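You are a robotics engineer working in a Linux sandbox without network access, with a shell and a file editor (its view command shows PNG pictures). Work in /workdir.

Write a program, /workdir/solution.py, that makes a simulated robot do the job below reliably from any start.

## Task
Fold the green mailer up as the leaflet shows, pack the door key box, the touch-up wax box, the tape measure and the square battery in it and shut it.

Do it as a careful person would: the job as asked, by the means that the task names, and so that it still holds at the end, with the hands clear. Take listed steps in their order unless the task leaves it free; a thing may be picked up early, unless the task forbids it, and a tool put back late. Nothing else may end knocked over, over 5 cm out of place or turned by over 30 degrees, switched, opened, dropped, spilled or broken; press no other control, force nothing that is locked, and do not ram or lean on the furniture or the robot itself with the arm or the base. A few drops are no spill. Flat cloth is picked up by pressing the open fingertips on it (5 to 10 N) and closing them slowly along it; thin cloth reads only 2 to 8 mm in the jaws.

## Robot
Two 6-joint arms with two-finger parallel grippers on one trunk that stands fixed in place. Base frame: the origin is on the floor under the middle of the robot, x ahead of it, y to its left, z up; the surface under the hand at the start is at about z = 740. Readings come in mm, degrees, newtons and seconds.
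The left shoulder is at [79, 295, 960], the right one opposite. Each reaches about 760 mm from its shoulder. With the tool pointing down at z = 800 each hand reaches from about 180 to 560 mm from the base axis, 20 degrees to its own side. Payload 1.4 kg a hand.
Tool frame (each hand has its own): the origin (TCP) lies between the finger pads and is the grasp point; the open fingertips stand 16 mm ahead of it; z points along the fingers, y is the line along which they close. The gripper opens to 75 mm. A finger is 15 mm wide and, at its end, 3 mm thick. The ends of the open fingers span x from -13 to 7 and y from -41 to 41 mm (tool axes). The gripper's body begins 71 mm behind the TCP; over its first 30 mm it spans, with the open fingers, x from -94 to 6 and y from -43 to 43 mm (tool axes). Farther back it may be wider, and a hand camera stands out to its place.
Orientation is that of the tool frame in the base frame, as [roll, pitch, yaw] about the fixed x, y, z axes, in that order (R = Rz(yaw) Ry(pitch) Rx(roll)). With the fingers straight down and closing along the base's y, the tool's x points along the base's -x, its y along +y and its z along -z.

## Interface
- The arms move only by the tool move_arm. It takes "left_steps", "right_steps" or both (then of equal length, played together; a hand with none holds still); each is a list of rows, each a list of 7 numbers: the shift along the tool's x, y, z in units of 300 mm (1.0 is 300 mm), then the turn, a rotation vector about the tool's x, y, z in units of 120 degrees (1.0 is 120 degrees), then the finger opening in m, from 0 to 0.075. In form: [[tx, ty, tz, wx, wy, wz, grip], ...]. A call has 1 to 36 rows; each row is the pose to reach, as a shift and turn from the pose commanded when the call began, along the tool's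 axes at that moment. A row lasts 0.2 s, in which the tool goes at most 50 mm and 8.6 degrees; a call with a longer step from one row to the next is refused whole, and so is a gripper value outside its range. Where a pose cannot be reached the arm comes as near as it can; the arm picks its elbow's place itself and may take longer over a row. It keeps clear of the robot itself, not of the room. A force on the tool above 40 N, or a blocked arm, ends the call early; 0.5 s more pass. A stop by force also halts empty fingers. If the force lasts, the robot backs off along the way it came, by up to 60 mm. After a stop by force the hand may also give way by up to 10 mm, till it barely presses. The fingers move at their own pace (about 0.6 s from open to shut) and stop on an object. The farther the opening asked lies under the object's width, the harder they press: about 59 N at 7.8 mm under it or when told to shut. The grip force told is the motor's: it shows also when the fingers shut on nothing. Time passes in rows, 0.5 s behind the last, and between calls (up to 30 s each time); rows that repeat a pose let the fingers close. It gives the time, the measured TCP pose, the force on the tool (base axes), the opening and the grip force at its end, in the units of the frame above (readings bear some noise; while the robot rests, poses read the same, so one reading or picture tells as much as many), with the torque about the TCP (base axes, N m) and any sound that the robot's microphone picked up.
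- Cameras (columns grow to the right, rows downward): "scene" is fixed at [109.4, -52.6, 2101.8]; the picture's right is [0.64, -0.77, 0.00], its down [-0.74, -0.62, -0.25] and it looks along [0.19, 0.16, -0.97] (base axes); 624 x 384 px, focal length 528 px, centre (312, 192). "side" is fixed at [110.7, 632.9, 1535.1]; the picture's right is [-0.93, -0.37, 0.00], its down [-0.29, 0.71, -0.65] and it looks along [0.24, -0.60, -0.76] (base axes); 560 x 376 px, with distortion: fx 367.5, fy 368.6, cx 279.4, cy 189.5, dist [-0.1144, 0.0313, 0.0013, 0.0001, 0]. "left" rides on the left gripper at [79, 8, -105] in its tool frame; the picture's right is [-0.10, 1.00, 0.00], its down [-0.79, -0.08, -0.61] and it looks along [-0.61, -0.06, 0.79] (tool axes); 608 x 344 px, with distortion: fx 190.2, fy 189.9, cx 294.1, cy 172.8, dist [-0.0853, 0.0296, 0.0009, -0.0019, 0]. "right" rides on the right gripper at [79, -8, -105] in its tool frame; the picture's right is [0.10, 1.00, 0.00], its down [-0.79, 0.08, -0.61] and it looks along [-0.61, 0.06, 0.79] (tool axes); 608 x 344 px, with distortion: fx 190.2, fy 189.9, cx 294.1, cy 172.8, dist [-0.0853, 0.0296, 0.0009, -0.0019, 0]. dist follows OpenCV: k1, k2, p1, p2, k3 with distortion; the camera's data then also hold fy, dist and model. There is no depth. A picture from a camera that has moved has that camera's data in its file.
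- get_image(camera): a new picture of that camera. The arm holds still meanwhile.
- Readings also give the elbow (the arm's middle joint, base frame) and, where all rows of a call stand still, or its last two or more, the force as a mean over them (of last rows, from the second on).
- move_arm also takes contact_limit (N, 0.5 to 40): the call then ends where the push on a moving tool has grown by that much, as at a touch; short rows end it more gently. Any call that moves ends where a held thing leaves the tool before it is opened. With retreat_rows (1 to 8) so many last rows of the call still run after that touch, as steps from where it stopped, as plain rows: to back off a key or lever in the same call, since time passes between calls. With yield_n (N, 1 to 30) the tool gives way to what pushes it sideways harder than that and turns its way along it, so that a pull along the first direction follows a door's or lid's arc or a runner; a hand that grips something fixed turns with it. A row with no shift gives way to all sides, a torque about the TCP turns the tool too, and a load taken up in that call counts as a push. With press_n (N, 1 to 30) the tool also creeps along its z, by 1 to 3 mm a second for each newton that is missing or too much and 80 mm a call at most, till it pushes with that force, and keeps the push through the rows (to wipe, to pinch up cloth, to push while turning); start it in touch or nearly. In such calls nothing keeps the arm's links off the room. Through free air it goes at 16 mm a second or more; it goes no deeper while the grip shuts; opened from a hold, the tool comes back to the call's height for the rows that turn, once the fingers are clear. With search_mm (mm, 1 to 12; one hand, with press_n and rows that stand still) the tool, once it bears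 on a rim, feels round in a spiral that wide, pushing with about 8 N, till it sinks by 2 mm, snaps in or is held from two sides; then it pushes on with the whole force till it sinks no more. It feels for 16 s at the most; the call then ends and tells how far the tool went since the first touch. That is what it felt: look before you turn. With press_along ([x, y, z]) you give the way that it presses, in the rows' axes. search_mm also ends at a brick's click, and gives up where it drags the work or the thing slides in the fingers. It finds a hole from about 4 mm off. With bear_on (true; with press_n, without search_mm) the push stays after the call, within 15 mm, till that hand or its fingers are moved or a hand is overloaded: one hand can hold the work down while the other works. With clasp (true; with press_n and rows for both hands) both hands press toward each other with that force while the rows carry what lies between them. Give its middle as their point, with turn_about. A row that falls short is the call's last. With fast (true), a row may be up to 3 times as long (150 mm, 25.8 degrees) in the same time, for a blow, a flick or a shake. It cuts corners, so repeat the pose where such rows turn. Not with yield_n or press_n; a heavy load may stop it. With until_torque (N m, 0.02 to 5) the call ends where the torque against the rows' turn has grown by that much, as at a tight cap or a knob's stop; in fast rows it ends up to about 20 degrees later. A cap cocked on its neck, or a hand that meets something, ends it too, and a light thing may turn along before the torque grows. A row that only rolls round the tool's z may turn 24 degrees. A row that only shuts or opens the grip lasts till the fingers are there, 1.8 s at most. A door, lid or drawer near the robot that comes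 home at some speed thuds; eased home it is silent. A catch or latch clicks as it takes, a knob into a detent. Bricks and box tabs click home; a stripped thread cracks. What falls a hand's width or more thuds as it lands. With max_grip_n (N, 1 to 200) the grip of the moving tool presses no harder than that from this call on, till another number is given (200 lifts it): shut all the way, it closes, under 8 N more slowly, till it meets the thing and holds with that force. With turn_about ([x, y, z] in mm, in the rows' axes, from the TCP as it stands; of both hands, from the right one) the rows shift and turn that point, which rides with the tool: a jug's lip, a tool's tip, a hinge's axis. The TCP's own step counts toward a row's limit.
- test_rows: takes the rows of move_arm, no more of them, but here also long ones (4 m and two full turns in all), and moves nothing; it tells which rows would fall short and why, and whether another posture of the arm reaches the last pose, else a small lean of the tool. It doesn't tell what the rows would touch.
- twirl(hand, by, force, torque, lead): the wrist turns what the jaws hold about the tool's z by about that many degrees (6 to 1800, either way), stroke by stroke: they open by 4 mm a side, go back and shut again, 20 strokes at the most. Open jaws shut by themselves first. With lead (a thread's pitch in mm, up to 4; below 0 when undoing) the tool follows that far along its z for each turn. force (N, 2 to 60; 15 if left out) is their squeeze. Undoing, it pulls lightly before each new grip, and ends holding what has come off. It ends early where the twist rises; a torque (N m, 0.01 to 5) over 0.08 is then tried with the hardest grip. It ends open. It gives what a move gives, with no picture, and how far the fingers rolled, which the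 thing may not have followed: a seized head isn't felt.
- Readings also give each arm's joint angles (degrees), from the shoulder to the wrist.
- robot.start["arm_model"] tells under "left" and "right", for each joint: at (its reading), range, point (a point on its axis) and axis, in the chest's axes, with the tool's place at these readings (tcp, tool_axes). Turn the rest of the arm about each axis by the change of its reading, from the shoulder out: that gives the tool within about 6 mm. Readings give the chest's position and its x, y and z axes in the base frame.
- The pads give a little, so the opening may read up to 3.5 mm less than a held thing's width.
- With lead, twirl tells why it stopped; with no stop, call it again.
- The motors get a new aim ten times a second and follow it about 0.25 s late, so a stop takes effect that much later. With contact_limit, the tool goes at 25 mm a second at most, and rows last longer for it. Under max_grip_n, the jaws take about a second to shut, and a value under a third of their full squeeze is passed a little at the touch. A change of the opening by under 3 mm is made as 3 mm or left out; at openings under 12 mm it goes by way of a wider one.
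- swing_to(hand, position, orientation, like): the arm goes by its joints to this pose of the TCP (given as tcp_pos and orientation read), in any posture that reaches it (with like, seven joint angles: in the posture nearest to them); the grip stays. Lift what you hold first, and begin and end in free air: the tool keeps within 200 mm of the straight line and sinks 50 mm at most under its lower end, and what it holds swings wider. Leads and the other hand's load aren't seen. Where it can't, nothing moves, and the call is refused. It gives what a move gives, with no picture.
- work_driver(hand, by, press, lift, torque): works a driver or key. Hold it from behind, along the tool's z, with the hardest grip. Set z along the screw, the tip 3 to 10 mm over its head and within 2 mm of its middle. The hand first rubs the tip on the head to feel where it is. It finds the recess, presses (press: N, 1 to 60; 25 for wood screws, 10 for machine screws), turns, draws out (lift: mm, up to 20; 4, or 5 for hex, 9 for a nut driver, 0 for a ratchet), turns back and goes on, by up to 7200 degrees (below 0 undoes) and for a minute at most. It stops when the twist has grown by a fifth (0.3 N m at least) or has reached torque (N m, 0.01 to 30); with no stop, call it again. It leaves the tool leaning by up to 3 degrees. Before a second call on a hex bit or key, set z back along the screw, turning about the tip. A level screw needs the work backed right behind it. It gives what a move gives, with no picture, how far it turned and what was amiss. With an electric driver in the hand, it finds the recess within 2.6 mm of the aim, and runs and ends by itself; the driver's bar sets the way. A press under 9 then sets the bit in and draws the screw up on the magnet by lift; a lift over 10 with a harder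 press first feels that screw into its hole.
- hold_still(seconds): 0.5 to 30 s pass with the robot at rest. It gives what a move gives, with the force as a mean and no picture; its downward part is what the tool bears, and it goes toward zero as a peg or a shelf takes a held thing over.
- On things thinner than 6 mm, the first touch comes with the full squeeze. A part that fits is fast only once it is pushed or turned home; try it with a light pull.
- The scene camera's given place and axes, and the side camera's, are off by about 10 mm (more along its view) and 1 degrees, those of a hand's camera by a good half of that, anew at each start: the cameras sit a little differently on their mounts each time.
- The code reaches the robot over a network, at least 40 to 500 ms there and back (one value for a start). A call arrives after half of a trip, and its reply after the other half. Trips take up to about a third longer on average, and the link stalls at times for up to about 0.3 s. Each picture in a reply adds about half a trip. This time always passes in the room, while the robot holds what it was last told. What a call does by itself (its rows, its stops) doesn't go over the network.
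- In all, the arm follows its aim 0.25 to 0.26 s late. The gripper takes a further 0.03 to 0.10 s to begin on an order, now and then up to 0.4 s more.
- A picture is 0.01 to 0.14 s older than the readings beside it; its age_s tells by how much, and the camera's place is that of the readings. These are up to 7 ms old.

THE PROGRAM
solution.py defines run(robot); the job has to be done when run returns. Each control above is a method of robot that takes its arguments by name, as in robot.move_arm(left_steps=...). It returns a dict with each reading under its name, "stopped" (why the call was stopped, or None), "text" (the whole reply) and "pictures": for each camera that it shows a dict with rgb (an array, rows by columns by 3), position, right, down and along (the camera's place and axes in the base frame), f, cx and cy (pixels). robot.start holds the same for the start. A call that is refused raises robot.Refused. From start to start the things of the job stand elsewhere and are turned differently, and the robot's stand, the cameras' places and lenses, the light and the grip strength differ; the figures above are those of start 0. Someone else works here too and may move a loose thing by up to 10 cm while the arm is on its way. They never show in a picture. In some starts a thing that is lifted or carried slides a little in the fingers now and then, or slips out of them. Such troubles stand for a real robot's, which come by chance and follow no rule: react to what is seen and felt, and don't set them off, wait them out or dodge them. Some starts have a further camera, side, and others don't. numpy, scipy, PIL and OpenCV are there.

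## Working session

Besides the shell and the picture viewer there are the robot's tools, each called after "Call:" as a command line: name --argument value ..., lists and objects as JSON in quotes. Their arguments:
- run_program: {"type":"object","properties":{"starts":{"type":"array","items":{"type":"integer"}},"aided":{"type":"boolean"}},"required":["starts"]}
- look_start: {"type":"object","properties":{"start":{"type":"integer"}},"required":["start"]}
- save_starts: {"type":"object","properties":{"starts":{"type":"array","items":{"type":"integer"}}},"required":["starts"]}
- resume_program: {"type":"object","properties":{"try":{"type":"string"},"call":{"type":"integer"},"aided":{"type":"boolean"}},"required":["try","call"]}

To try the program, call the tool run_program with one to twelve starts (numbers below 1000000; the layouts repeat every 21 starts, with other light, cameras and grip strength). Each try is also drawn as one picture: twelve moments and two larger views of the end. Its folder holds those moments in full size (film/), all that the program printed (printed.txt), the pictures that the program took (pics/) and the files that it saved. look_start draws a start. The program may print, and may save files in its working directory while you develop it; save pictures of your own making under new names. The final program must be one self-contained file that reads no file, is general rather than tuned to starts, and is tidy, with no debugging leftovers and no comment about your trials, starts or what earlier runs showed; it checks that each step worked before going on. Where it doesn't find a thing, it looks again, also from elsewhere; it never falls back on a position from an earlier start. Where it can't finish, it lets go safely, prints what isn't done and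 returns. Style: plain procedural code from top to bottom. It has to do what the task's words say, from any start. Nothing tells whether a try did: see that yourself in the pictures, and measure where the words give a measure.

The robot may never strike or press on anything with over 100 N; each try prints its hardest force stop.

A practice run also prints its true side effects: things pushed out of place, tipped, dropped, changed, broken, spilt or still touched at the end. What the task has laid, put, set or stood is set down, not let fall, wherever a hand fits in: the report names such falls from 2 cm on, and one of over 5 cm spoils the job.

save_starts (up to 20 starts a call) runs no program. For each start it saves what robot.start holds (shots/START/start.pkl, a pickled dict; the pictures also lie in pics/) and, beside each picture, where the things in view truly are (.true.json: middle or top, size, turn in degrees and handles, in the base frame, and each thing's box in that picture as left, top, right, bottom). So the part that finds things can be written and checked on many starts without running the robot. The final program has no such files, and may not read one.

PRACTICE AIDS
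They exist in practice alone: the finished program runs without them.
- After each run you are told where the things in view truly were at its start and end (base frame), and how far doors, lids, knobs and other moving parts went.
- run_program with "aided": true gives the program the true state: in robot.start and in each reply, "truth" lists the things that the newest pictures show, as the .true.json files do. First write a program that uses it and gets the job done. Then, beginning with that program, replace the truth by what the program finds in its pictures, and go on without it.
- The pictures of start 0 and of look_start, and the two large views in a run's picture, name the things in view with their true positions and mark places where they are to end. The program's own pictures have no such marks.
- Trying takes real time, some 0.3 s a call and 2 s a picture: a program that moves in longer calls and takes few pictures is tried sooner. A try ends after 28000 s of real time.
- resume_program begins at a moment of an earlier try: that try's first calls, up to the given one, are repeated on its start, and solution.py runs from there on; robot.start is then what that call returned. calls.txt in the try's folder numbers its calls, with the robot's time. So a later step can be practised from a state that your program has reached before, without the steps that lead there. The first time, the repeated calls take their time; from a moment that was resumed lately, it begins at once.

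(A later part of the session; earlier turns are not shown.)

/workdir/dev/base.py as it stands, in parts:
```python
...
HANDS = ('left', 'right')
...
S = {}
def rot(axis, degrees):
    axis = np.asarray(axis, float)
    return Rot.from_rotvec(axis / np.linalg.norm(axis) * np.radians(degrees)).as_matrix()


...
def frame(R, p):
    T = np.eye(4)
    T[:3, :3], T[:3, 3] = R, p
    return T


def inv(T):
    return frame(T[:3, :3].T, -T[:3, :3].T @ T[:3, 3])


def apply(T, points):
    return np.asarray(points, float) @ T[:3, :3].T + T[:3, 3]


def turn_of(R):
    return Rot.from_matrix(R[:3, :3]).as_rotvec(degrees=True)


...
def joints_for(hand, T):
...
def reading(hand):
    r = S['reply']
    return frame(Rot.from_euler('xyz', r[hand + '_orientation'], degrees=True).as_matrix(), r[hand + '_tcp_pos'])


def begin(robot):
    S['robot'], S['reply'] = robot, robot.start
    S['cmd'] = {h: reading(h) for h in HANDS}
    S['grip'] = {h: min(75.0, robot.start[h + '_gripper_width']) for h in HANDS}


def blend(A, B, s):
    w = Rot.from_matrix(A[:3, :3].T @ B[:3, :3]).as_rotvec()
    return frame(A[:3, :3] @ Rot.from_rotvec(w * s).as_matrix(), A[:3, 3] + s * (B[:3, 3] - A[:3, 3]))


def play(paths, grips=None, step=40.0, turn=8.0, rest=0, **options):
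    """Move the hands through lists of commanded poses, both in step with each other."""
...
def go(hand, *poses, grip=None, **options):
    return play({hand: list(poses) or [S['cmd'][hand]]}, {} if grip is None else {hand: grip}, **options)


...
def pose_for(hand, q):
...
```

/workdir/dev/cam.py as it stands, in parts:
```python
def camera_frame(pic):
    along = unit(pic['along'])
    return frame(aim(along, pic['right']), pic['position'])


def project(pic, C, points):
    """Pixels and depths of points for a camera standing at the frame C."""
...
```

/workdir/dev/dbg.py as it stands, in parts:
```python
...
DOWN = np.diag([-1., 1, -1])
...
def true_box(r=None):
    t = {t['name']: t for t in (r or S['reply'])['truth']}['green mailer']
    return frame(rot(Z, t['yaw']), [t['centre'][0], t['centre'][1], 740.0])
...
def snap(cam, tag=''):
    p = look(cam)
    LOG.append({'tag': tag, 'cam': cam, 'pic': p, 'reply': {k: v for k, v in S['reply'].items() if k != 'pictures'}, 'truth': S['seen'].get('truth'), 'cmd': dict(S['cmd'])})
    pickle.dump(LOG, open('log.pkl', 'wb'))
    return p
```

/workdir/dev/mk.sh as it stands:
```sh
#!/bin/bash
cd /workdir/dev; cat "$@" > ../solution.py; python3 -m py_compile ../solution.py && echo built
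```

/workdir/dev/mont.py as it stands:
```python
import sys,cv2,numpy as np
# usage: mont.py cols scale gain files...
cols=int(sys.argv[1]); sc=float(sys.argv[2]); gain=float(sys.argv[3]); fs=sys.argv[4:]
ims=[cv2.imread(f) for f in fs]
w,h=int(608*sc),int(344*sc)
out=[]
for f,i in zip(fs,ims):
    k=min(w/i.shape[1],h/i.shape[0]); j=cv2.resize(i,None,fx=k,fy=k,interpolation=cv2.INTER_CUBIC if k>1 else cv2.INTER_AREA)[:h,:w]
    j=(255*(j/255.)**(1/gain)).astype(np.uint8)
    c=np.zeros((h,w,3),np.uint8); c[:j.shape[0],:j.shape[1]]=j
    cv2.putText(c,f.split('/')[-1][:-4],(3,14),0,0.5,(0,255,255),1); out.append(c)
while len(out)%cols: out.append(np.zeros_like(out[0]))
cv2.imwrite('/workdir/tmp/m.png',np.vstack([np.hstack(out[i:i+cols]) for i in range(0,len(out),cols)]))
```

Call:
run_program --starts '[13,2]'

```text
start 13: the program ran to its end; ended at 96 s after 81 calls; force stops 0; side effects: none; picture: runs/005_start13/film.png
truly, at the start (base frame, mm): green mailer middle [422.0, -1.0, 741.0], turned -81.0 degrees; door key box middle [590.0, 307.0, 748.0], turned 7.0 degrees; green mailer inside top [426.0, -1.0, 743.0], turned -81.0 degrees; touch-up wax box middle [395.0, 419.0, 748.0], turned -72.0 degrees; tape measure middle [575.0, -184.0, 748.0], turned 52.0 degrees; square battery middle [389.0, -312.0, 748.0], turned 158.0 degrees; green mailer right front ear middle [358.0, -121.0, 741.0], turned to -0.0 degrees (shut 90.0, open 0.0); green mailer right wall top middle [445.0, -150.0, 741.0], turned to 0.0 degrees (shut 90.0, open 0.0); green mailer right outer wall middle [440.0, -118.0, 741.0], turned to -0.0 degrees (shut 90.0, open 0.0); green mailer right inner wall middle [450.0, -181.0, 741.0], turned to 0.0 degrees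 (shut 90.0, open 0.0); green mailer front wall middle [341.0, -14.0, 741.0], turned to 0.0 degrees (shut 90.0, open 0.0); green mailer right back ear middle [519.0, -97.0, 741.0], turned to 0.0 degrees (shut 90.0, open 0.0); green mailer back wall middle [505.0, 11.0, 741.0], turned to -0.0 degrees (shut 90.0, open 0.0); green mailer right lid wing middle [600.0, -74.0, 741.0], turned to 0.0 degrees (shut 90.0, open 0.0); green mailer left front ear middle [325.0, 94.0, 741.0], turned to -0.0 degrees (shut 90.0, open 0.0); green mailer left outer wall middle [405.0, 115.0, 741.0], turned to -0.0 degrees (shut 90.0, open 0.0)
truly, at the end (base frame, mm): green mailer middle [422.0, -1.0, 741.0], turned -81.0 degrees; door key box middle [590.0, 307.0, 748.0], turned 7.0 degrees; green mailer inside top [426.0, -1.0, 743.0], turned -81.0 degrees; touch-up wax box middle [395.0, 419.0, 748.0], turned -72.0 degrees; tape measure middle [575.0, -184.0, 748.0], turned 52.0 degrees; square battery middle [389.0, -312.0, 748.0], turned 158.0 degrees; green mailer right inner wall middle [450.0, -181.0, 741.0], turned to 0.0 degrees (shut 90.0, open 0.0); green mailer right wall top middle [445.0, -150.0, 741.0], turned to 0.0 degrees (shut 90.0, open 0.0); green mailer left back ear middle [487.0, 118.0, 741.0], turned to 0.0 degrees (shut 90.0, open 0.0); green mailer left lid wing middle [571.0, 121.0, 741.0], turned to 0.0 degrees (shut 90.0, open 0.0); green mailer right back ear middle [519.0, -97.0, 741.0], turned to 0.0 degrees (shut 90.0, open 0.0); green mailer right outer wall middle [440.0, -118.0, 741.0], turned to -0.0 degrees (shut 90.0, open 0.0); green mailer left inner wall middle [395.0, 178.0, 741.0], turned to 0.0 degrees (shut 90.0, open 0.0); green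 mailer left wall top middle [400.0, 147.0, 741.0], turned to 0.0 degrees (shut 90.0, open 0.0); green mailer left outer wall middle [405.0, 115.0, 741.0], turned to -0.0 degrees (shut 90.0, open 0.0); green mailer right lid wing middle [600.0, -74.0, 741.0], turned to 0.0 degrees (shut 90.0, open 0.0)
truly, parts that move: green mailer right front ear turns from 90 (shut) to 0 (open) degrees: -0 at the start, -0 to -0 on the way, -0 at the end; green mailer right wall top turns from 90 (shut) to 0 (open) degrees: 0 at the start, 0 to 0 on the way, 0 at the end; green mailer right outer wall turns from 90 (shut) to 0 (open) degrees: -0 at the start, -0 to -0 on the way, -0 at the end; green mailer right inner wall turns from 90 (shut) to 0 (open) degrees: 0 at the start, 0 to 0 on the way, 0 at the end; green mailer front wall turns from 90 (shut) to 0 (open) degrees: 0 at the start, 0 to 0 on the way, 0 at the end; green mailer right back ear turns from 90 (shut) to 0 (open) degrees: 0 at the start, 0 to 0 on the way, 0 at the end; green mailer back wall turns from 90 (shut) to 0 (open) degrees: -0 at the start, -0 to -0 on the way, -0 at the end; green mailer right lid wing turns from 90 (shut) to 0 (open) degrees: 0 at the start, 0 to 0 on the way, 0 at the end

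start 2: the program ran to its end; ended at 101 s after 81 calls; force stops 0; side effects: none; picture: runs/005_start2/film.png
truly, at the start (base frame, mm): green mailer middle [460.0, 10.0, 741.0], turned -78.0 degrees; door key box middle [363.0, 311.0, 748.0], turned 59.0 degrees; green mailer inside top [463.0, 11.0, 743.0], turned -78.0 degrees; touch-up wax box middle [527.0, 296.0, 748.0], turned 35.0 degrees; tape measure middle [610.0, -193.0, 748.0], turned 87.0 degrees; square battery middle [387.0, -222.0, 748.0], turned -152.0 degrees; green mailer left inner wall middle [421.0, 188.0, 741.0], turned to 0.0 degrees (shut 90.0, open 0.0); green mailer left wall top middle [428.0, 156.0, 741.0], turned to 0.0 degrees (shut 90.0, open 0.0); green mailer left front ear middle [357.0, 99.0, 741.0], turned to -0.0 degrees (shut 90.0, open 0.0); green mailer right front ear middle [403.0, -113.0, 741.0], turned to -0.0 degrees (shut 90.0, open 0.0); green mailer left outer wall middle [435.0, 125.0, 741.0], turned to -0.0 degrees (shut 90.0, open 0.0); green mailer front wall middle [379.0, -7.0, 741.0], turned to 0.0 degrees (shut 90.0, open 0.0); green mailer right outer wall middle [484.0, -105.0, 741.0], turned to -0.0 degrees (shut 90.0, open 0.0); green mailer left back ear middle [517.0, 133.0, 741.0], turned to 0.0 degrees (shut 90.0, open 0.0); green mailer right wall top middle [491.0, -137.0, 741.0], turned to 0.0 degrees (shut 90.0, open 0.0); green mailer right inner wall middle [498.0, -168.0, 741.0], turned to 0.0 degrees (shut 90.0, open 0.0)
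truly, at the end (base frame, mm): green mailer middle [460.0, 10.0, 741.0], turned -78.0 degrees; door key box middle [363.0, 311.0, 748.0], turned 59.0 degrees; green mailer inside top [463.0, 11.0, 743.0], turned -78.0 degrees; touch-up wax box middle [527.0, 296.0, 748.0], turned 35.0 degrees; tape measure middle [610.0, -193.0, 748.0], turned 87.0 degrees; square battery middle [387.0, -222.0, 748.0], turned -152.0 degrees; green mailer right inner wall middle [498.0, -168.0, 741.0], turned to 0.0 degrees (shut 90.0, open 0.0); green mailer right wall top middle [491.0, -137.0, 741.0], turned to 0.0 degrees (shut 90.0, open 0.0); green mailer left back ear middle [517.0, 133.0, 741.0], turned to 0.0 degrees (shut 90.0, open 0.0); green mailer right outer wall middle [484.0, -105.0, 741.0], turned to -0.0 degrees (shut 90.0, open 0.0); green mailer left inner wall middle [421.0, 188.0, 741.0], turned to 0.0 degrees (shut 90.0, open 0.0); green mailer left wall top middle [428.0, 156.0, 741.0], turned to 0.0 degrees (shut 90.0, open 0.0); green mailer left lid wing middle [600.0, 141.0, 741.0], turned to 0.0 degrees (shut 90.0, open 0.0); green mailer left outer wall middle [435.0, 125.0, 741.0], turned to -0.0 degrees (shut 90.0, open 0.0); green mailer right back ear middle [562.0, -79.0, 741.0], turned to 0.0 degrees (shut 90.0, open 0.0); green mailer right front ear middle [403.0, -113.0, 741.0], turned to -0.0 degrees (shut 90.0, open 0.0)
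truly, parts that move: green mailer left inner wall turns from 90 (shut) to 0 (open) degrees: 0 at the start, 0 to 0 on the way, 0 at the end; green mailer left wall top turns from 90 (shut) to 0 (open) degrees: 0 at the start, 0 to 0 on the way, 0 at the end; green mailer left front ear turns from 90 (shut) to 0 (open) degrees: -0 at the start, -0 to -0 on the way, -0 at the end; green mailer right front ear turns from 90 (shut) to 0 (open) degrees: -0 at the start, -0 to -0 on the way, -0 at the end; green mailer left outer wall turns from 90 (shut) to 0 (open) degrees: -0 at the start, -0 to -0 on the way, -0 at the end; green mailer front wall turns from 90 (shut) to 0 (open) degrees: 0 at the start, 0 to 0 on the way, 0 at the end; green mailer right outer wall turns from 90 (shut) to 0 (open) degrees: -0 at the start, -0 to -0 on the way, -0 at the end; green mailer left back ear turns from 90 (shut) to 0 (open) degrees: 0 at the start, 0 to 0 on the way, 0 at the end
```

```bash
cd /workdir; cat > tmp/t.py <<'E'
import numpy as np
np.set_printoptions(precision=2, suppress=True, linewidth=200)
for r in ['runs/005_start13','runs/005_start2']:
    D=np.load(r+'/data.npy')
    for h in (0,1):
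        d=D[:,h]; c=d[:,:6]; q=d[:,12:18]; e=q-c; dq=np.diff(q,axis=0,prepend=q[:1])
        for b in range(3):
            out=[]
            for j in range(6):
                s=slice(b*26+1,b*26+26)
                up=e[s,j][dq[s,j]>0.4]; dn=e[s,j][dq[s,j]<-0.4]
                out.append('%5.2f±%.2f %5.2f±%.2f'%(up.mean(),up.std(),dn.mean(),dn.std()))
            print(h,b,' | '.join(out))
print(np.hstack([c[:26,1:2],q[:26,1:2],e[:26,1:2],c[:26,2:3],q[:26,2:3],e[:26,2:3]])[8:22].T)
E
python3 tmp/t.py
```

```text
0 0 -0.22±0.19  0.30±0.22 | -1.79±0.17  0.95±0.00 | -0.08±0.49  0.69±0.31 | -0.64±0.33  0.75±0.23 | -0.79±0.15  0.60±0.21 | -0.72±0.16  0.76±0.28
0 1 -0.40±0.24  0.28±0.09 | -0.75±0.18  0.88±0.12 | -0.61±0.18  0.65±0.24 | -0.60±0.27  0.73±0.28 | -0.92±0.27  0.76±0.12 | -0.87±0.19  0.79±0.42
0 2 -0.31±0.14  0.18±0.21 | -0.94±1.58  1.10±0.25 |  0.89±0.61  0.59±0.56 | -0.59±0.29  0.15±0.58 | -0.70±0.02  0.66±0.21 | -0.78±0.16  0.54±0.11
1 0 -0.34±0.17  0.38±0.19 | -0.94±0.25  1.42±0.00 | -0.66±0.13  0.43±0.57 | -0.57±0.24  0.81±0.20 | -0.62±0.17  0.62±0.11 | -0.82±0.04  0.76±0.21
1 1 -0.35±0.20  0.10±0.17 | -0.83±0.24  1.12±0.01 | -0.64±0.20  0.59±0.20 | -0.72±0.16  0.75±0.13 | -0.70±0.23  0.71±0.11 | -0.79±0.29  0.73±0.13
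1 2 -0.32±0.09  0.31±0.12 | -1.32±0.61  1.19±0.14 |  0.19±0.74  0.88±1.15 | -0.94±0.46  0.11±0.72 | -0.61±0.10  0.66±0.11 | -0.67±0.21  0.65±0.12
0 0 -0.30±0.13  0.22±0.21 | -1.43±0.03  1.58±0.00 |  0.07±0.58  0.92±0.26 | -0.80±0.47  0.59±0.15 | -0.68±0.12  0.66±0.13 | -0.82±0.38  0.68±0.26
0 1 -0.38±0.14  0.35±0.11 | -0.91±0.12  0.95±0.30 | -0.60±0.15  0.90±0.22 | -0.73±0.16  0.76±0.21 | -0.94±0.24  0.89±0.07 | -0.87±0.11  0.68±0.44
0 2 -0.34±0.13  0.12±0.22 |  0.02±1.35  0.57±1.01 |  0.10±0.69  0.20±1.32 | -0.49±0.87  0.24±0.58 | -0.81±0.11  0.65±0.07 | -0.80±0.29  0.60±0.19
1 0 -0.41±0.11  0.23±0.16 | -0.91±0.23  1.39±0.01 | -0.67±0.28  0.47±0.28 | -0.57±0.33  0.60±0.76 | -0.82±0.22  0.61±0.07 | -0.87±0.24  0.57±0.12
1 1 -0.39±0.15  0.38±0.27 | -0.88±0.07  0.90±0.33 | -0.54±0.22  0.74±0.20 | -0.49±0.46  0.70±0.22 | -0.70±0.14  0.71±0.11 | -0.90±0.27  0.77±0.27
1 2 -0.36±0.05  0.27±0.16 | -1.03±0.78  1.15±0.81 |  0.17±0.31  0.68±0.66 | -0.94±0.39  0.32±0.46 | -0.79±0.17  0.70±0.13 | -0.91±0.12  0.61±0.18
[[39.13 36.11 36.56 38.34 37.75 39.5  38.35 37.87 37.79 39.27 38.36 38.93 37.54 38.17]
 [38.01 37.49 37.6  37.6  37.56 38.65 38.53 38.51 38.52 38.63 38.59 38.58 38.52 38.48]
 [-1.12  1.38  1.04 -0.74 -0.19 -0.85  0.18  0.65  0.74 -0.64  0.23 -0.35  0.98  0.31]
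 [92.33 89.72 89.17 87.93 89.24 90.59 89.5  91.16 90.59 90.54 89.75 90.81 90.95 90.39]
 [91.31 90.21 89.42 88.16 88.22 89.63 89.73 90.58 90.56 90.45 90.42 90.42 90.45 90.51]
 [-1.02  0.49  0.25  0.23 -1.01 -0.96  0.24 -0.58 -0.03 -0.1   0.67 -0.39 -0.49  0.11]]
```

```bash
cd /workdir; cat > tmp/t.py <<'E'
exec(open(f'/workdir/dev/base.py').read())
np.set_printoptions(precision=2, suppress=True, linewidth=200)
def jac(h,q):
    T=pose_for(h,q); J=np.zeros((6,6))
    for j in range(6):
        T2=pose_for(h,q+np.eye(6)[j]*0.01); J[:3,j]=(T2[:3,3]-T[:3,3])/1000/np.radians(0.01); J[3:,j]=turn_of(T2@inv(T))/0.01
    return J
for r in ['runs/005_start13','runs/005_start2']:
    D=np.load(r+'/data.npy')
    for h in (0,1):
        d=D[:52,h]; c=d[:,:6]; q=d[:,12:18]; e=np.radians(q-c)
        tau=np.array([jac(HANDS[h],qq).T@w for qq,w in zip(q,d[:,18:24])])
        print([ '%.1f %.2f r%.2f'%(*np.polyfit(e[:,j],tau[:,j],1),np.corrcoef(e[:,j],tau[:,j])[0,1]) for j in range(6)])
        print(np.abs(np.array([pose_for(HANDS[h],a)[:3,3]-pose_for(HANDS[h],b)[:3,3] for a,b in zip(q,d[:,6:12])])).mean(0))
E
python3 tmp/t.py
```

```text
['30.7 0.01 r0.78', '-1.1 0.16 r-0.03', '95.1 -0.25 r0.79', '6.1 -0.13 r0.07', '1.3 0.02 r0.09', '5.4 0.01 r0.64']
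[0.19 0.18 0.18]
['23.4 0.01 r0.62', '9.4 0.06 r0.21', '75.1 -0.01 r0.69', '3.7 -0.02 r0.05', '5.1 -0.00 r0.33', '5.6 -0.00 r0.70']
[0.24 0.17 0.21]
['28.9 0.01 r0.60', '3.8 0.19 r0.10', '82.7 -0.27 r0.78', '2.9 -0.01 r0.04', '2.7 0.01 r0.16', '5.0 0.01 r0.62']
[0.17 0.17 0.16]
['28.0 0.05 r0.64', '10.3 0.14 r0.24', '76.4 0.13 r0.71', '11.0 0.11 r0.16', '4.5 -0.02 r0.30', '5.6 0.01 r0.65']
[0.15 0.2  0.19]
```

```bash
cd /workdir; cat > tmp/t.py <<'E'
for f in ['base','cam','model','fit0','loc']: exec(open(f'/workdir/dev/{f}.py').read())
np.set_printoptions(precision=2, suppress=True, linewidth=200)
ims=[]
for s,h in [(2,'left'),(5,'left'),(13,'left'),(16,'right')]:
    d=pickle.load(open(f'shots/{s}/start.pkl','rb')); S['reply']=d
    p=d['pictures'][h]; T=reading(h); C=inv(T)@camera_frame(p)
    im=(255*(p['rgb'][...,::-1]/255.)**0.55).astype(np.uint8)
    k=3
    im=cv2.resize(im,None,fx=k,fy=k,interpolation=cv2.INTER_CUBIC)
    for y in (-37.5,37.5):
        for q in ([0,y,0],[0,y,16],[7,y,16],[-7,y,16],[6,y,-71],[6,y*43/37.5,-71]):
            px=project(p,C,q)[0]; cv2.circle(im,tuple(np.round((px+0.5)*k-0.5).astype(int)),2,(0,0,255),-1)
    ims.append(im[120*k:,130*k:460*k])
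cv2.imwrite('tmp/m.png',np.vstack([np.hstack(ims[:2]),np.hstack(ims[2:])]))
for h in HANDS:
    M=[]
    for s in range(40):
        d=pickle.load(open(f'shots/{s}/start.pkl','rb')); S['reply']=d
        C=inv(reading(h))@camera_frame(d['pictures'][h]); M.append(np.r_[C[:3,3],turn_of(C)])
    print(h,np.mean(M,0),np.std(M,0))
E
python3 tmp/t.py
```

```text
left [  79.14    7.66 -104.75  -28.45  -31.35   91.77] [0.64 0.62 0.16 0.06 0.07 0.05]
right [  79.28   -7.83 -104.64  -30.58  -27.7    81.1 ] [0.31 0.37 0.2  0.06 0.07 0.06]
```

View /workdir/tmp/m.png

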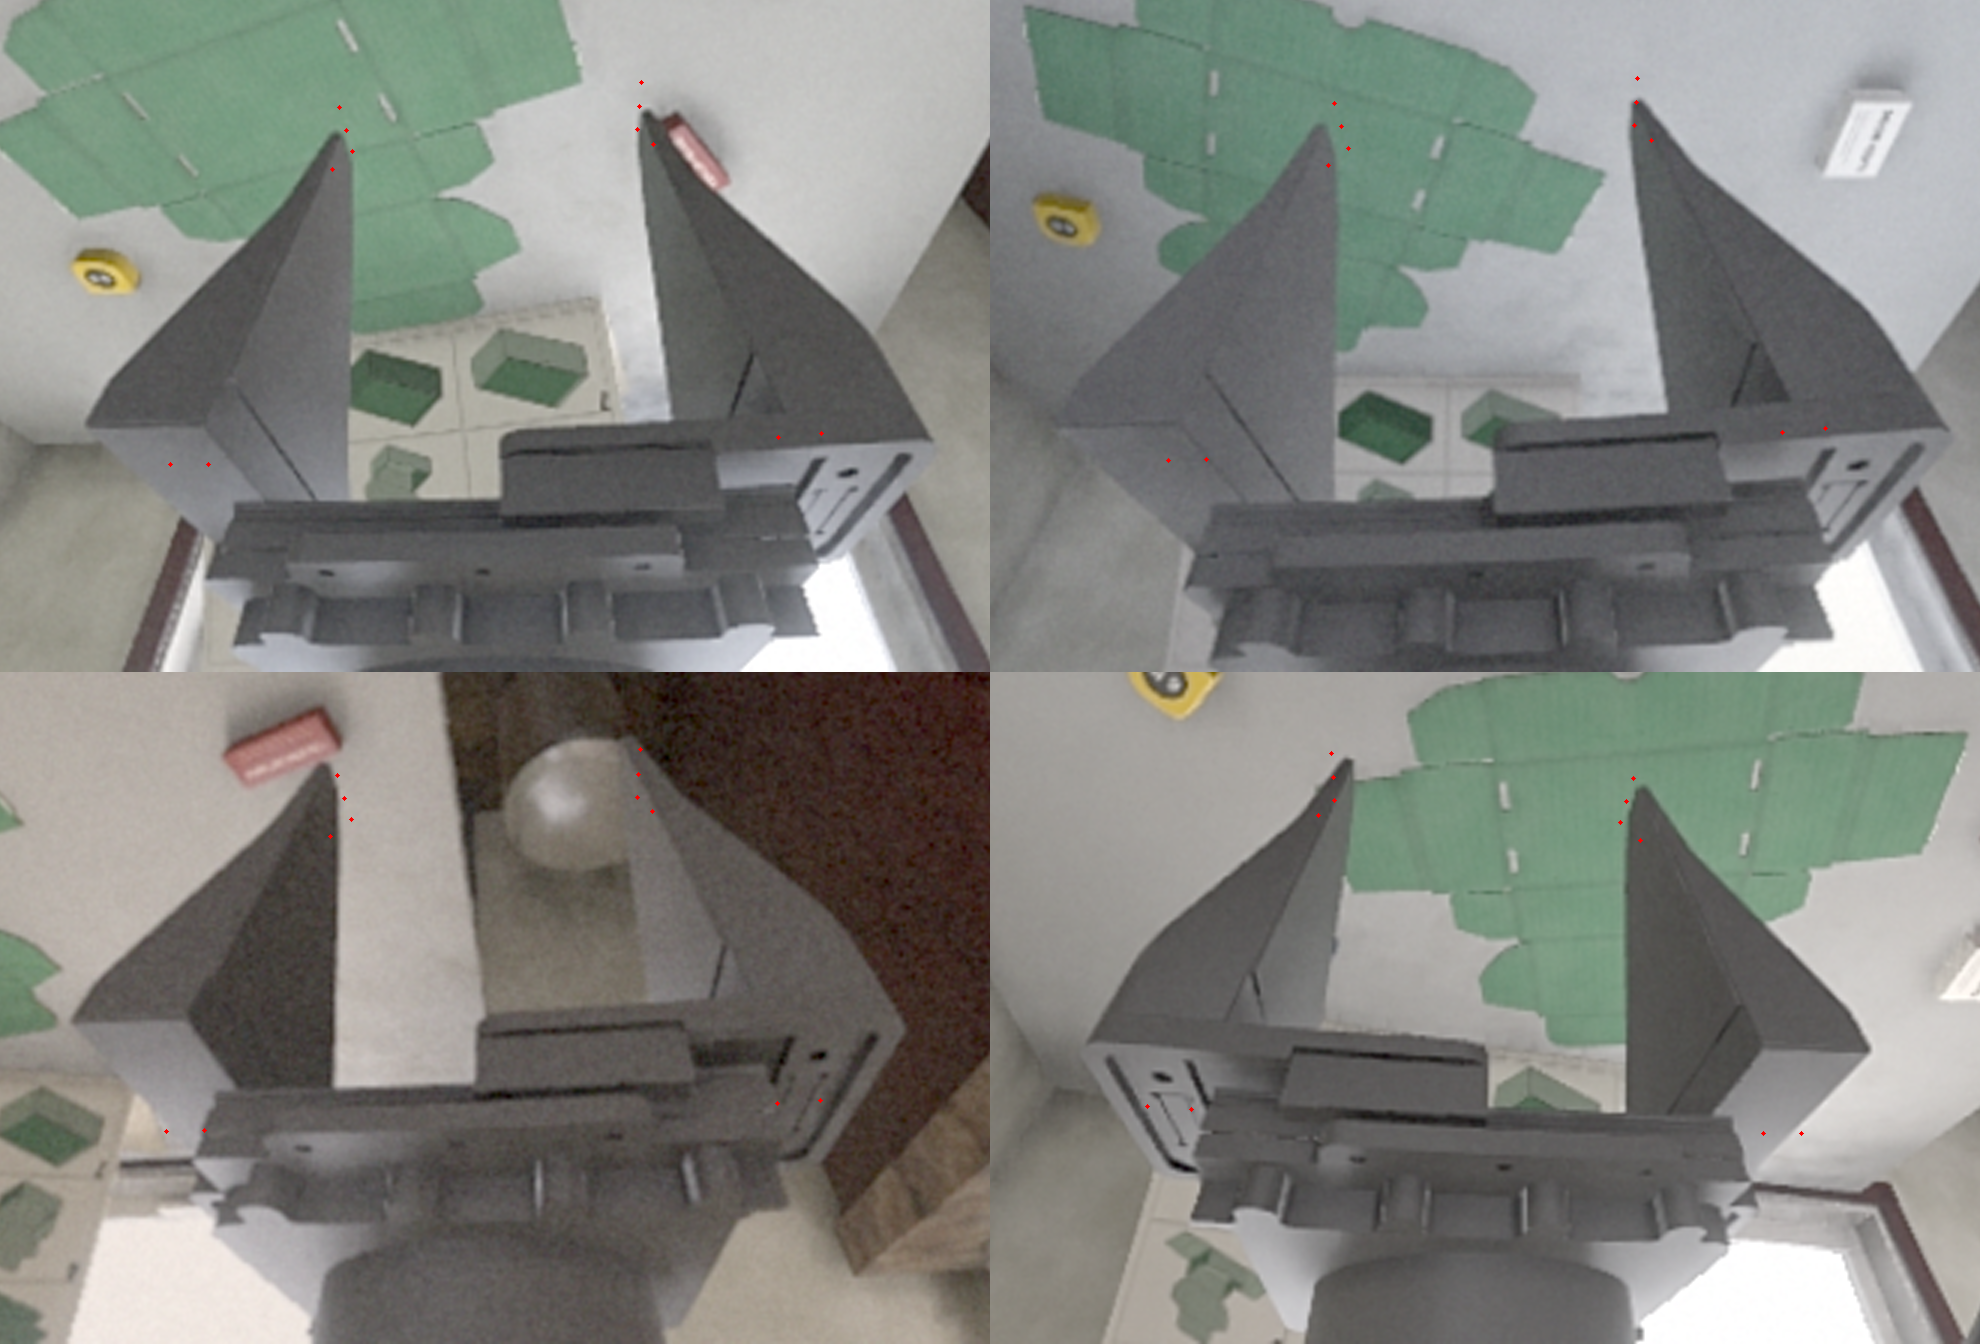

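```bash
cd /workdir; cat > dev/e4.py <<'E'

def run(robot):
    begin(robot)
    B = true_box()
    rng = np.random.default_rng(int(B[0, 3]))
    park = {'left': frame(DOWN, [280, 430, 930]), 'right': frame(DOWN, [280, -430, 930])}
    play({h: [park[h]] for h in HANDS})
    snap('scene', 'scene')
    for h in HANDS:
        s = 1 if h == 'left' else -1
        n = 0
        while n < 14:
            p = apply(B, [rng.uniform(-120, 120), rng.uniform(-80, 100), rng.uniform(50, 130)])
            az = np.degrees(np.arctan2(p[1] - 300 * s, p[0] - 60))
            lean = 0 if n < 3 else 30
            T = frame(rot(Z, az) @ rot(Y, rng.uniform(-lean, lean / 2)) @ rot(X, rng.uniform(-lean, lean)) @ rot(Z, rng.uniform(-90, 90) * (n > 2)) @ DOWN, p)
            if joints_for(h, T)[1] < 5 or p[0] > 520: continue
            if (T[:3, 3] - 100 * T[:3, 2] + 90 * T[:3, 0])[2] < 830 or (T[:3, 3] - 70 * T[:3, 2] - 95 * T[:3, 0])[2] < 790: continue
            if min(joints_for(h, blend(S['cmd'][h], T, k / 8))[1] for k in range(8)) < 1:
                go(h, frame(rot(Z, az) @ DOWN, [350, 150 * s, 870]))
                if min(joints_for(h, blend(S['cmd'][h], T, k / 8))[1] for k in range(8)) < 1: continue
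            go(h, T, grip=[0, 40, 75][min(n, 2)], rest=2)
            snap(h, 'cal')
            n += 1
        go(h, frame(DOWN, [330, 200 * s, 900]), park[h])
    if B[0, 3] == 460:
        for yaw, grip in ((0, 0), (90, 75), (90, 0)):
            play({'right': [frame(rot(Z, yaw) @ DOWN, [400, -60, 800])], 'left': [frame(rot(Z, -90) @ rot(Y, -75) @ DOWN, [420, 70, 960])]}, {'right': grip}, rest=2)
            snap('left', 'grip')
E
dev/mk.sh base.py dbg.py e4.py
```

```text
built
```

Call:
run_program --starts '[2,13,16,5]' --aided true

```text
start 2: the program ran to its end; ended at 108 s after 67 calls; force stops 0; side effects: none; picture: runs/006_start2/film.png
truly, at the start (base frame, mm): green mailer middle [460.0, 10.0, 741.0], turned -78.0 degrees; door key box middle [363.0, 311.0, 748.0], turned 59.0 degrees; green mailer inside top [463.0, 11.0, 743.0], turned -78.0 degrees; touch-up wax box middle [527.0, 296.0, 748.0], turned 35.0 degrees; tape measure middle [610.0, -193.0, 748.0], turned 87.0 degrees; square battery middle [387.0, -222.0, 748.0], turned -152.0 degrees; green mailer left inner wall middle [421.0, 188.0, 741.0], turned to 0.0 degrees (shut 90.0, open 0.0); green mailer left wall top middle [428.0, 156.0, 741.0], turned to 0.0 degrees (shut 90.0, open 0.0); green mailer left front ear middle [357.0, 99.0, 741.0], turned to -0.0 degrees (shut 90.0, open 0.0); green mailer right front ear middle [403.0, -113.0, 741.0], turned to -0.0 degrees (shut 90.0, open 0.0); green mailer left outer wall middle [435.0, 125.0, 741.0], turned to -0.0 degrees (shut 90.0, open 0.0); green mailer front wall middle [379.0, -7.0, 741.0], turned to 0.0 degrees (shut 90.0, open 0.0); green mailer right outer wall middle [484.0, -105.0,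 741.0], turned to -0.0 degrees (shut 90.0, open 0.0); green mailer left back ear middle [517.0, 133.0, 741.0], turned to 0.0 degrees (shut 90.0, open 0.0); green mailer right wall top middle [491.0, -137.0, 741.0], turned to 0.0 degrees (shut 90.0, open 0.0); green mailer right inner wall middle [498.0, -168.0, 741.0], turned to 0.0 degrees (shut 90.0, open 0.0)
truly, at the end (base frame, mm): green mailer middle [460.0, 10.0, 741.0], turned -78.0 degrees; door key box middle [363.0, 311.0, 748.0], turned 59.0 degrees; green mailer inside top [463.0, 11.0, 743.0], turned -78.0 degrees; touch-up wax box middle [527.0, 296.0, 748.0], turned 35.0 degrees; tape measure middle [610.0, -193.0, 748.0], turned 87.0 degrees; square battery middle [387.0, -222.0, 748.0], turned -152.0 degrees; green mailer right front ear middle [403.0, -113.0, 741.0], turned to -0.0 degrees (shut 90.0, open 0.0); green mailer front wall middle [379.0, -7.0, 741.0], turned to 0.0 degrees (shut 90.0, open 0.0); green mailer right outer wall middle [484.0, -105.0, 741.0], turned to -0.0 degrees (shut 90.0, open 0.0); green mailer right wall top middle [491.0, -137.0, 741.0], turned to 0.0 degrees (shut 90.0, open 0.0); green mailer right inner wall middle [498.0, -168.0, 741.0], turned to 0.0 degrees (shut 90.0, open 0.0); green mailer right back ear middle [562.0, -79.0, 741.0], turned to 0.0 degrees (shut 90.0, open 0.0); green mailer back wall middle [541.0, 27.0, 741.0], turned to -0.0 degrees (shut 90.0, open 0.0); green mailer left front ear middle [357.0, 99.0, 741.0], turned to -0.0 degrees (shut 90.0, open 0.0); green mailer left outer wall middle [435.0, 125.0, 741.0], turned to -0.0 degrees (shut 90.0, open 0.0); green mailer left wall top middle [428.0, 156.0, 741.0], turned to 0.0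 degrees (shut 90.0, open 0.0)
truly, parts that move: green mailer left inner wall turns from 90 (shut) to 0 (open) degrees: 0 at the start, 0 to 0 on the way, 0 at the end; green mailer left wall top turns from 90 (shut) to 0 (open) degrees: 0 at the start, 0 to 0 on the way, 0 at the end; green mailer left front ear turns from 90 (shut) to 0 (open) degrees: -0 at the start, -0 to -0 on the way, -0 at the end; green mailer right front ear turns from 90 (shut) to 0 (open) degrees: -0 at the start, -0 to -0 on the way, -0 at the end; green mailer left outer wall turns from 90 (shut) to 0 (open) degrees: -0 at the start, -0 to -0 on the way, -0 at the end; green mailer front wall turns from 90 (shut) to 0 (open) degrees: 0 at the start, 0 to 0 on the way, 0 at the end; green mailer right outer wall turns from 90 (shut) to 0 (open) degrees: -0 at the start, -0 to -0 on the way, -0 at the end; green mailer left back ear turns from 90 (shut) to 0 (open) degrees: 0 at the start, 0 to 0 on the way, 0 at the end

start 13: the program ran to its end; ended at 91 s after 60 calls; force stops 0; side effects: none; picture: runs/006_start13/film.png
truly, at the start (base frame, mm): green mailer middle [422.0, -1.0, 741.0], turned -81.0 degrees; door key box middle [590.0, 307.0, 748.0], turned 7.0 degrees; green mailer inside top [426.0, -1.0, 743.0], turned -81.0 degrees; touch-up wax box middle [395.0, 419.0, 748.0], turned -72.0 degrees; tape measure middle [575.0, -184.0, 748.0], turned 52.0 degrees; square battery middle [389.0, -312.0, 748.0], turned 158.0 degrees; green mailer right front ear middle [358.0, -121.0, 741.0], turned to -0.0 degrees (shut 90.0, open 0.0); green mailer right wall top middle [445.0, -150.0, 741.0], turned to 0.0 degrees (shut 90.0, open 0.0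); green mailer right outer wall middle [440.0, -118.0, 741.0], turned to -0.0 degrees (shut 90.0, open 0.0); green mailer right inner wall middle [450.0, -181.0, 741.0], turned to 0.0 degrees (shut 90.0, open 0.0); green mailer front wall middle [341.0, -14.0, 741.0], turned to 0.0 degrees (shut 90.0, open 0.0); green mailer right back ear middle [519.0, -97.0, 741.0], turned to 0.0 degrees (shut 90.0, open 0.0); green mailer back wall middle [505.0, 11.0, 741.0], turned to -0.0 degrees (shut 90.0, open 0.0); green mailer right lid wing middle [600.0, -74.0, 741.0], turned to 0.0 degrees (shut 90.0, open 0.0); green mailer left front ear middle [325.0, 94.0, 741.0], turned to -0.0 degrees (shut 90.0, open 0.0); green mailer left outer wall middle [405.0, 115.0, 741.0], turned to -0.0 degrees (shut 90.0, open 0.0)
truly, at the end (base frame, mm): green mailer middle [422.0, -1.0, 741.0], turned -81.0 degrees; door key box middle [590.0, 307.0, 748.0], turned 7.0 degrees; green mailer inside top [426.0, -1.0, 743.0], turned -81.0 degrees; touch-up wax box middle [395.0, 419.0, 748.0], turned -72.0 degrees; tape measure middle [575.0, -184.0, 748.0], turned 52.0 degrees; square battery middle [389.0, -312.0, 748.0], turned 158.0 degrees; green mailer left inner wall middle [395.0, 178.0, 741.0], turned to 0.0 degrees (shut 90.0, open 0.0); green mailer right inner wall middle [450.0, -181.0, 741.0], turned to 0.0 degrees (shut 90.0, open 0.0); green mailer left wall top middle [400.0, 147.0, 741.0], turned to 0.0 degrees (shut 90.0, open 0.0); green mailer right front ear middle [358.0, -121.0, 741.0], turned to -0.0 degrees (shut 90.0, open 0.0); green mailer right wall top middle [445.0, -150.0, 741.0], turned to 0.0 degrees (shut 90.0, open 0.0); green mailer left outer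 wall middle [405.0, 115.0, 741.0], turned to -0.0 degrees (shut 90.0, open 0.0); green mailer left front ear middle [325.0, 94.0, 741.0], turned to -0.0 degrees (shut 90.0, open 0.0); green mailer right outer wall middle [440.0, -118.0, 741.0], turned to -0.0 degrees (shut 90.0, open 0.0); green mailer left back ear middle [487.0, 118.0, 741.0], turned to 0.0 degrees (shut 90.0, open 0.0)
truly, parts that move: green mailer right front ear turns from 90 (shut) to 0 (open) degrees: -0 at the start, -0 to -0 on the way, -0 at the end; green mailer right wall top turns from 90 (shut) to 0 (open) degrees: 0 at the start, 0 to 0 on the way, 0 at the end; green mailer right outer wall turns from 90 (shut) to 0 (open) degrees: -0 at the start, -0 to -0 on the way, -0 at the end; green mailer right inner wall turns from 90 (shut) to 0 (open) degrees: 0 at the start, 0 to 0 on the way, 0 at the end; green mailer front wall turns from 90 (shut) to 0 (open) degrees: 0 at the start, 0 to 0 on the way, 0 at the end; green mailer right back ear turns from 90 (shut) to 0 (open) degrees: 0 at the start, 0 to 0 on the way, 0 at the end; green mailer back wall turns from 90 (shut) to 0 (open) degrees: -0 at the start, -0 to -0 on the way, -0 at the end; green mailer right lid wing turns from 90 (shut) to 0 (open) degrees: 0 at the start, 0 to 0 on the way, 0 at the end

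start 16: the program ran to its end; ended at 116 s after 62 calls; force stops 0; side effects: none; picture: runs/006_start16/film.png
truly, at the start (base frame, mm): green mailer middle [402.0, 67.0, 741.0], turned -73.0 degrees; door key box middle [484.0, 395.0, 748.0], turned 10.0 degrees; green mailer inside top [406.0, 69.0, 743.0], turned -73.0 degrees; touch-up wax box middle [351.0, 350.0, 748.0], turned -82.0 degrees; tape measure middle [345.0, -231.0, 748.0], turned -127.0 degrees; square battery middle [559.0, -150.0, 748.0], turned 26.0 degrees; green mailer left inner wall middle [350.0, 241.0, 741.0], turned to 0.0 degrees (shut 90.0, open 0.0); green mailer left wall top middle [359.0, 211.0, 741.0], turned to 0.0 degrees (shut 90.0, open 0.0); green mailer left outer wall middle [368.0, 180.0, 741.0], turned to -0.0 degrees (shut 90.0, open 0.0); green mailer right front ear middle [356.0, -60.0, 741.0], turned to -0.0 degrees (shut 90.0, open 0.0); green mailer front wall middle [323.0, 43.0, 741.0], turned to 0.0 degrees (shut 90.0, open 0.0); green mailer left back ear middle [449.0, 195.0, 741.0], turned to 0.0 degrees (shut 90.0, open 0.0); green mailer left front ear middle [293.0, 148.0, 741.0], turned to -0.0 degrees (shut 90.0, open 0.0); green mailer right outer wall middle [437.0, -45.0, 741.0], turned to -0.0 degrees (shut 90.0, open 0.0); green mailer left lid wing middle [532.0, 209.0, 741.0], turned to 0.0 degrees (shut 90.0, open 0.0); green mailer right wall top middle [446.0, -76.0, 741.0], turned to 0.0 degrees (shut 90.0, open 0.0)
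truly, at the end (base frame, mm): green mailer middle [402.0, 67.0, 741.0], turned -73.0 degrees; door key box middle [484.0, 395.0, 748.0], turned 10.0 degrees; green mailer inside top [406.0, 69.0, 743.0], turned -73.0 degrees; touch-up wax box middle [351.0, 350.0, 748.0], turned -82.0 degrees; tape measure middle [345.0, -231.0, 748.0], turned -127.0 degrees; square battery middle [559.0, -150.0, 748.0], turned 26.0 degrees; green mailer left inner wall middle [350.0, 241.0, 741.0], turned to 0.0 degrees (shut 90.0, open 0.0); green mailer left wall top middle [359.0, 211.0, 741.0], turned to 0.0 degrees (shut 90.0, open 0.0); green mailer left outer wall middle [368.0, 180.0, 741.0], turned to -0.0 degrees (shut 90.0, open 0.0); green mailer left front ear middle [293.0, 148.0, 741.0], turned to -0.0 degrees (shut 90.0, open 0.0); green mailer left back ear middle [449.0, 195.0, 741.0], turned to 0.0 degrees (shut 90.0, open 0.0); green mailer left lid wing middle [532.0, 209.0, 741.0], turned to 0.0 degrees (shut 90.0, open 0.0); green mailer right inner wall middle [455.0, -106.0, 741.0], turned to 0.0 degrees (shut 90.0, open 0.0); green mailer right front ear middle [356.0, -60.0, 741.0], turned to -0.0 degrees (shut 90.0, open 0.0); green mailer right wall top middle [446.0, -76.0, 741.0], turned to 0.0 degrees (shut 90.0, open 0.0); green mailer front wall middle [323.0, 43.0, 741.0], turned to 0.0 degrees (shut 90.0, open 0.0)
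truly, parts that move: green mailer left inner wall turns from 90 (shut) to 0 (open) degrees: 0 at the start, 0 to 0 on the way, 0 at the end; green mailer left wall top turns from 90 (shut) to 0 (open) degrees: 0 at the start, 0 to 0 on the way, 0 at the end; green mailer left outer wall turns from 90 (shut) to 0 (open) degrees: -0 at the start, -0 to -0 on the way, -0 at the end; green mailer right front ear turns from 90 (shut) to 0 (open) degrees: -0 at the start, -0 to -0 on the way, -0 at the end; green mailer front wall turns from 90 (shut) to 0 (open) degrees: 0 at the start, 0 to 0 on the way, 0 at the end; green mailer left back ear turns from 90 (shut) to 0 (open) degrees: 0 at the start, 0 to 0 on the way, 0 at the end; green mailer left front ear turns from 90 (shut) to 0 (open) degrees: -0 at the start, -0 to -0 on the way, -0 at the end; green mailer right outer wall turns from 90 (shut) to 0 (open) degrees: -0 at the start, -0 to -0 on the way, -0 at the end

start 5: the program ran to its end; ended at 95 s after 60 calls; force stops 0; side effects: none; picture: runs/006_start5/film.png
truly, at the start (base frame, mm): green mailer middle [459.0, 2.0, 741.0], turned -113.0 degrees; door key box middle [462.0, 392.0, 748.0], turned -3.0 degrees; green mailer inside top [463.0, 1.0, 743.0], turned -113.0 degrees; touch-up wax box middle [582.0, 304.0, 748.0], turned 98.0 degrees; tape measure middle [521.0, -241.0, 748.0], turned -108.0 degrees; square battery middle [354.0, -264.0, 748.0], turned -130.0 degrees; green mailer left front ear middle [426.0, 134.0, 741.0], turned to -0.0 degrees (shut 90.0, open 0.0); green mailer front wall middle [383.0, 34.0, 741.0], turned to 0.0 degrees (shut 90.0, open 0.0); green mailer right front ear middle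 [342.0, -66.0, 741.0], turned to -0.0 degrees (shut 90.0, open 0.0); green mailer left outer wall middle [505.0, 111.0, 741.0], turned to -0.0 degrees (shut 90.0, open 0.0); green mailer right inner wall middle [389.0, -165.0, 741.0], turned to 0.0 degrees (shut 90.0, open 0.0); green mailer right wall top middle [401.0, -136.0, 741.0], turned to 0.0 degrees (shut 90.0, open 0.0); green mailer right outer wall middle [414.0, -106.0, 741.0], turned to -0.0 degrees (shut 90.0, open 0.0); green mailer left wall top middle [517.0, 140.0, 741.0], turned to 0.0 degrees (shut 90.0, open 0.0); green mailer left inner wall middle [530.0, 170.0, 741.0], turned to 0.0 degrees (shut 90.0, open 0.0); green mailer right back ear middle [492.0, -129.0, 741.0], turned to 0.0 degrees (shut 90.0, open 0.0)
truly, at the end (base frame, mm): green mailer middle [459.0, 2.0, 741.0], turned -113.0 degrees; door key box middle [462.0, 392.0, 748.0], turned -3.0 degrees; green mailer inside top [463.0, 1.0, 743.0], turned -113.0 degrees; touch-up wax box middle [582.0, 304.0, 748.0], turned 98.0 degrees; tape measure middle [521.0, -241.0, 748.0], turned -108.0 degrees; square battery middle [354.0, -264.0, 748.0], turned -130.0 degrees; green mailer right inner wall middle [389.0, -165.0, 741.0], turned to 0.0 degrees (shut 90.0, open 0.0); green mailer right wall top middle [401.0, -136.0, 741.0], turned to 0.0 degrees (shut 90.0, open 0.0); green mailer left front ear middle [426.0, 134.0, 741.0], turned to -0.0 degrees (shut 90.0, open 0.0); green mailer right outer wall middle [414.0, -106.0, 741.0], turned to -0.0 degrees (shut 90.0, open 0.0); green mailer left inner wall middle [530.0, 170.0, 741.0], turned to 0.0 degrees (shut 90.0, open 0.0); green mailer right front ear middle [342.0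, -66.0, 741.0], turned to -0.0 degrees (shut 90.0, open 0.0); green mailer right back ear middle [492.0, -129.0, 741.0], turned to 0.0 degrees (shut 90.0, open 0.0); green mailer left wall top middle [517.0, 140.0, 741.0], turned to 0.0 degrees (shut 90.0, open 0.0); green mailer left outer wall middle [505.0, 111.0, 741.0], turned to -0.0 degrees (shut 90.0, open 0.0); green mailer right lid wing middle [573.0, -152.0, 741.0], turned to 0.0 degrees (shut 90.0, open 0.0)
truly, parts that move: green mailer left front ear turns from 90 (shut) to 0 (open) degrees: -0 at the start, -0 to -0 on the way, -0 at the end; green mailer front wall turns from 90 (shut) to 0 (open) degrees: 0 at the start, 0 to 0 on the way, 0 at the end; green mailer right front ear turns from 90 (shut) to 0 (open) degrees: -0 at the start, -0 to -0 on the way, -0 at the end; green mailer left outer wall turns from 90 (shut) to 0 (open) degrees: -0 at the start, -0 to -0 on the way, -0 at the end; green mailer right inner wall turns from 90 (shut) to 0 (open) degrees: 0 at the start, 0 to 0 on the way, 0 at the end; green mailer right wall top turns from 90 (shut) to 0 (open) degrees: 0 at the start, 0 to 0 on the way, 0 at the end; green mailer right outer wall turns from 90 (shut) to 0 (open) degrees: -0 at the start, -0 to -0 on the way, -0 at the end; green mailer left wall top turns from 90 (shut) to 0 (open) degrees: 0 at the start, 0 to 0 on the way, 0 at the end
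```

```bash
cd /workdir
python3 -c "
import pickle,cv2,numpy as np
L=pickle.load(open('runs/006_start2/log.pkl','rb'))
ims=[e['pic']['rgb'][...,::-1] for e in L if e['tag']=='grip']
ims=[cv2.resize((255*(i/255.)**0.5).astype(np.uint8)[0:200,190:410],None,fx=3,fy=3,interpolation=cv2.INTER_CUBIC) for i in ims]
cv2.imwrite('tmp/m.png',np.hstack(ims))
"
```

```text
(no output)
```

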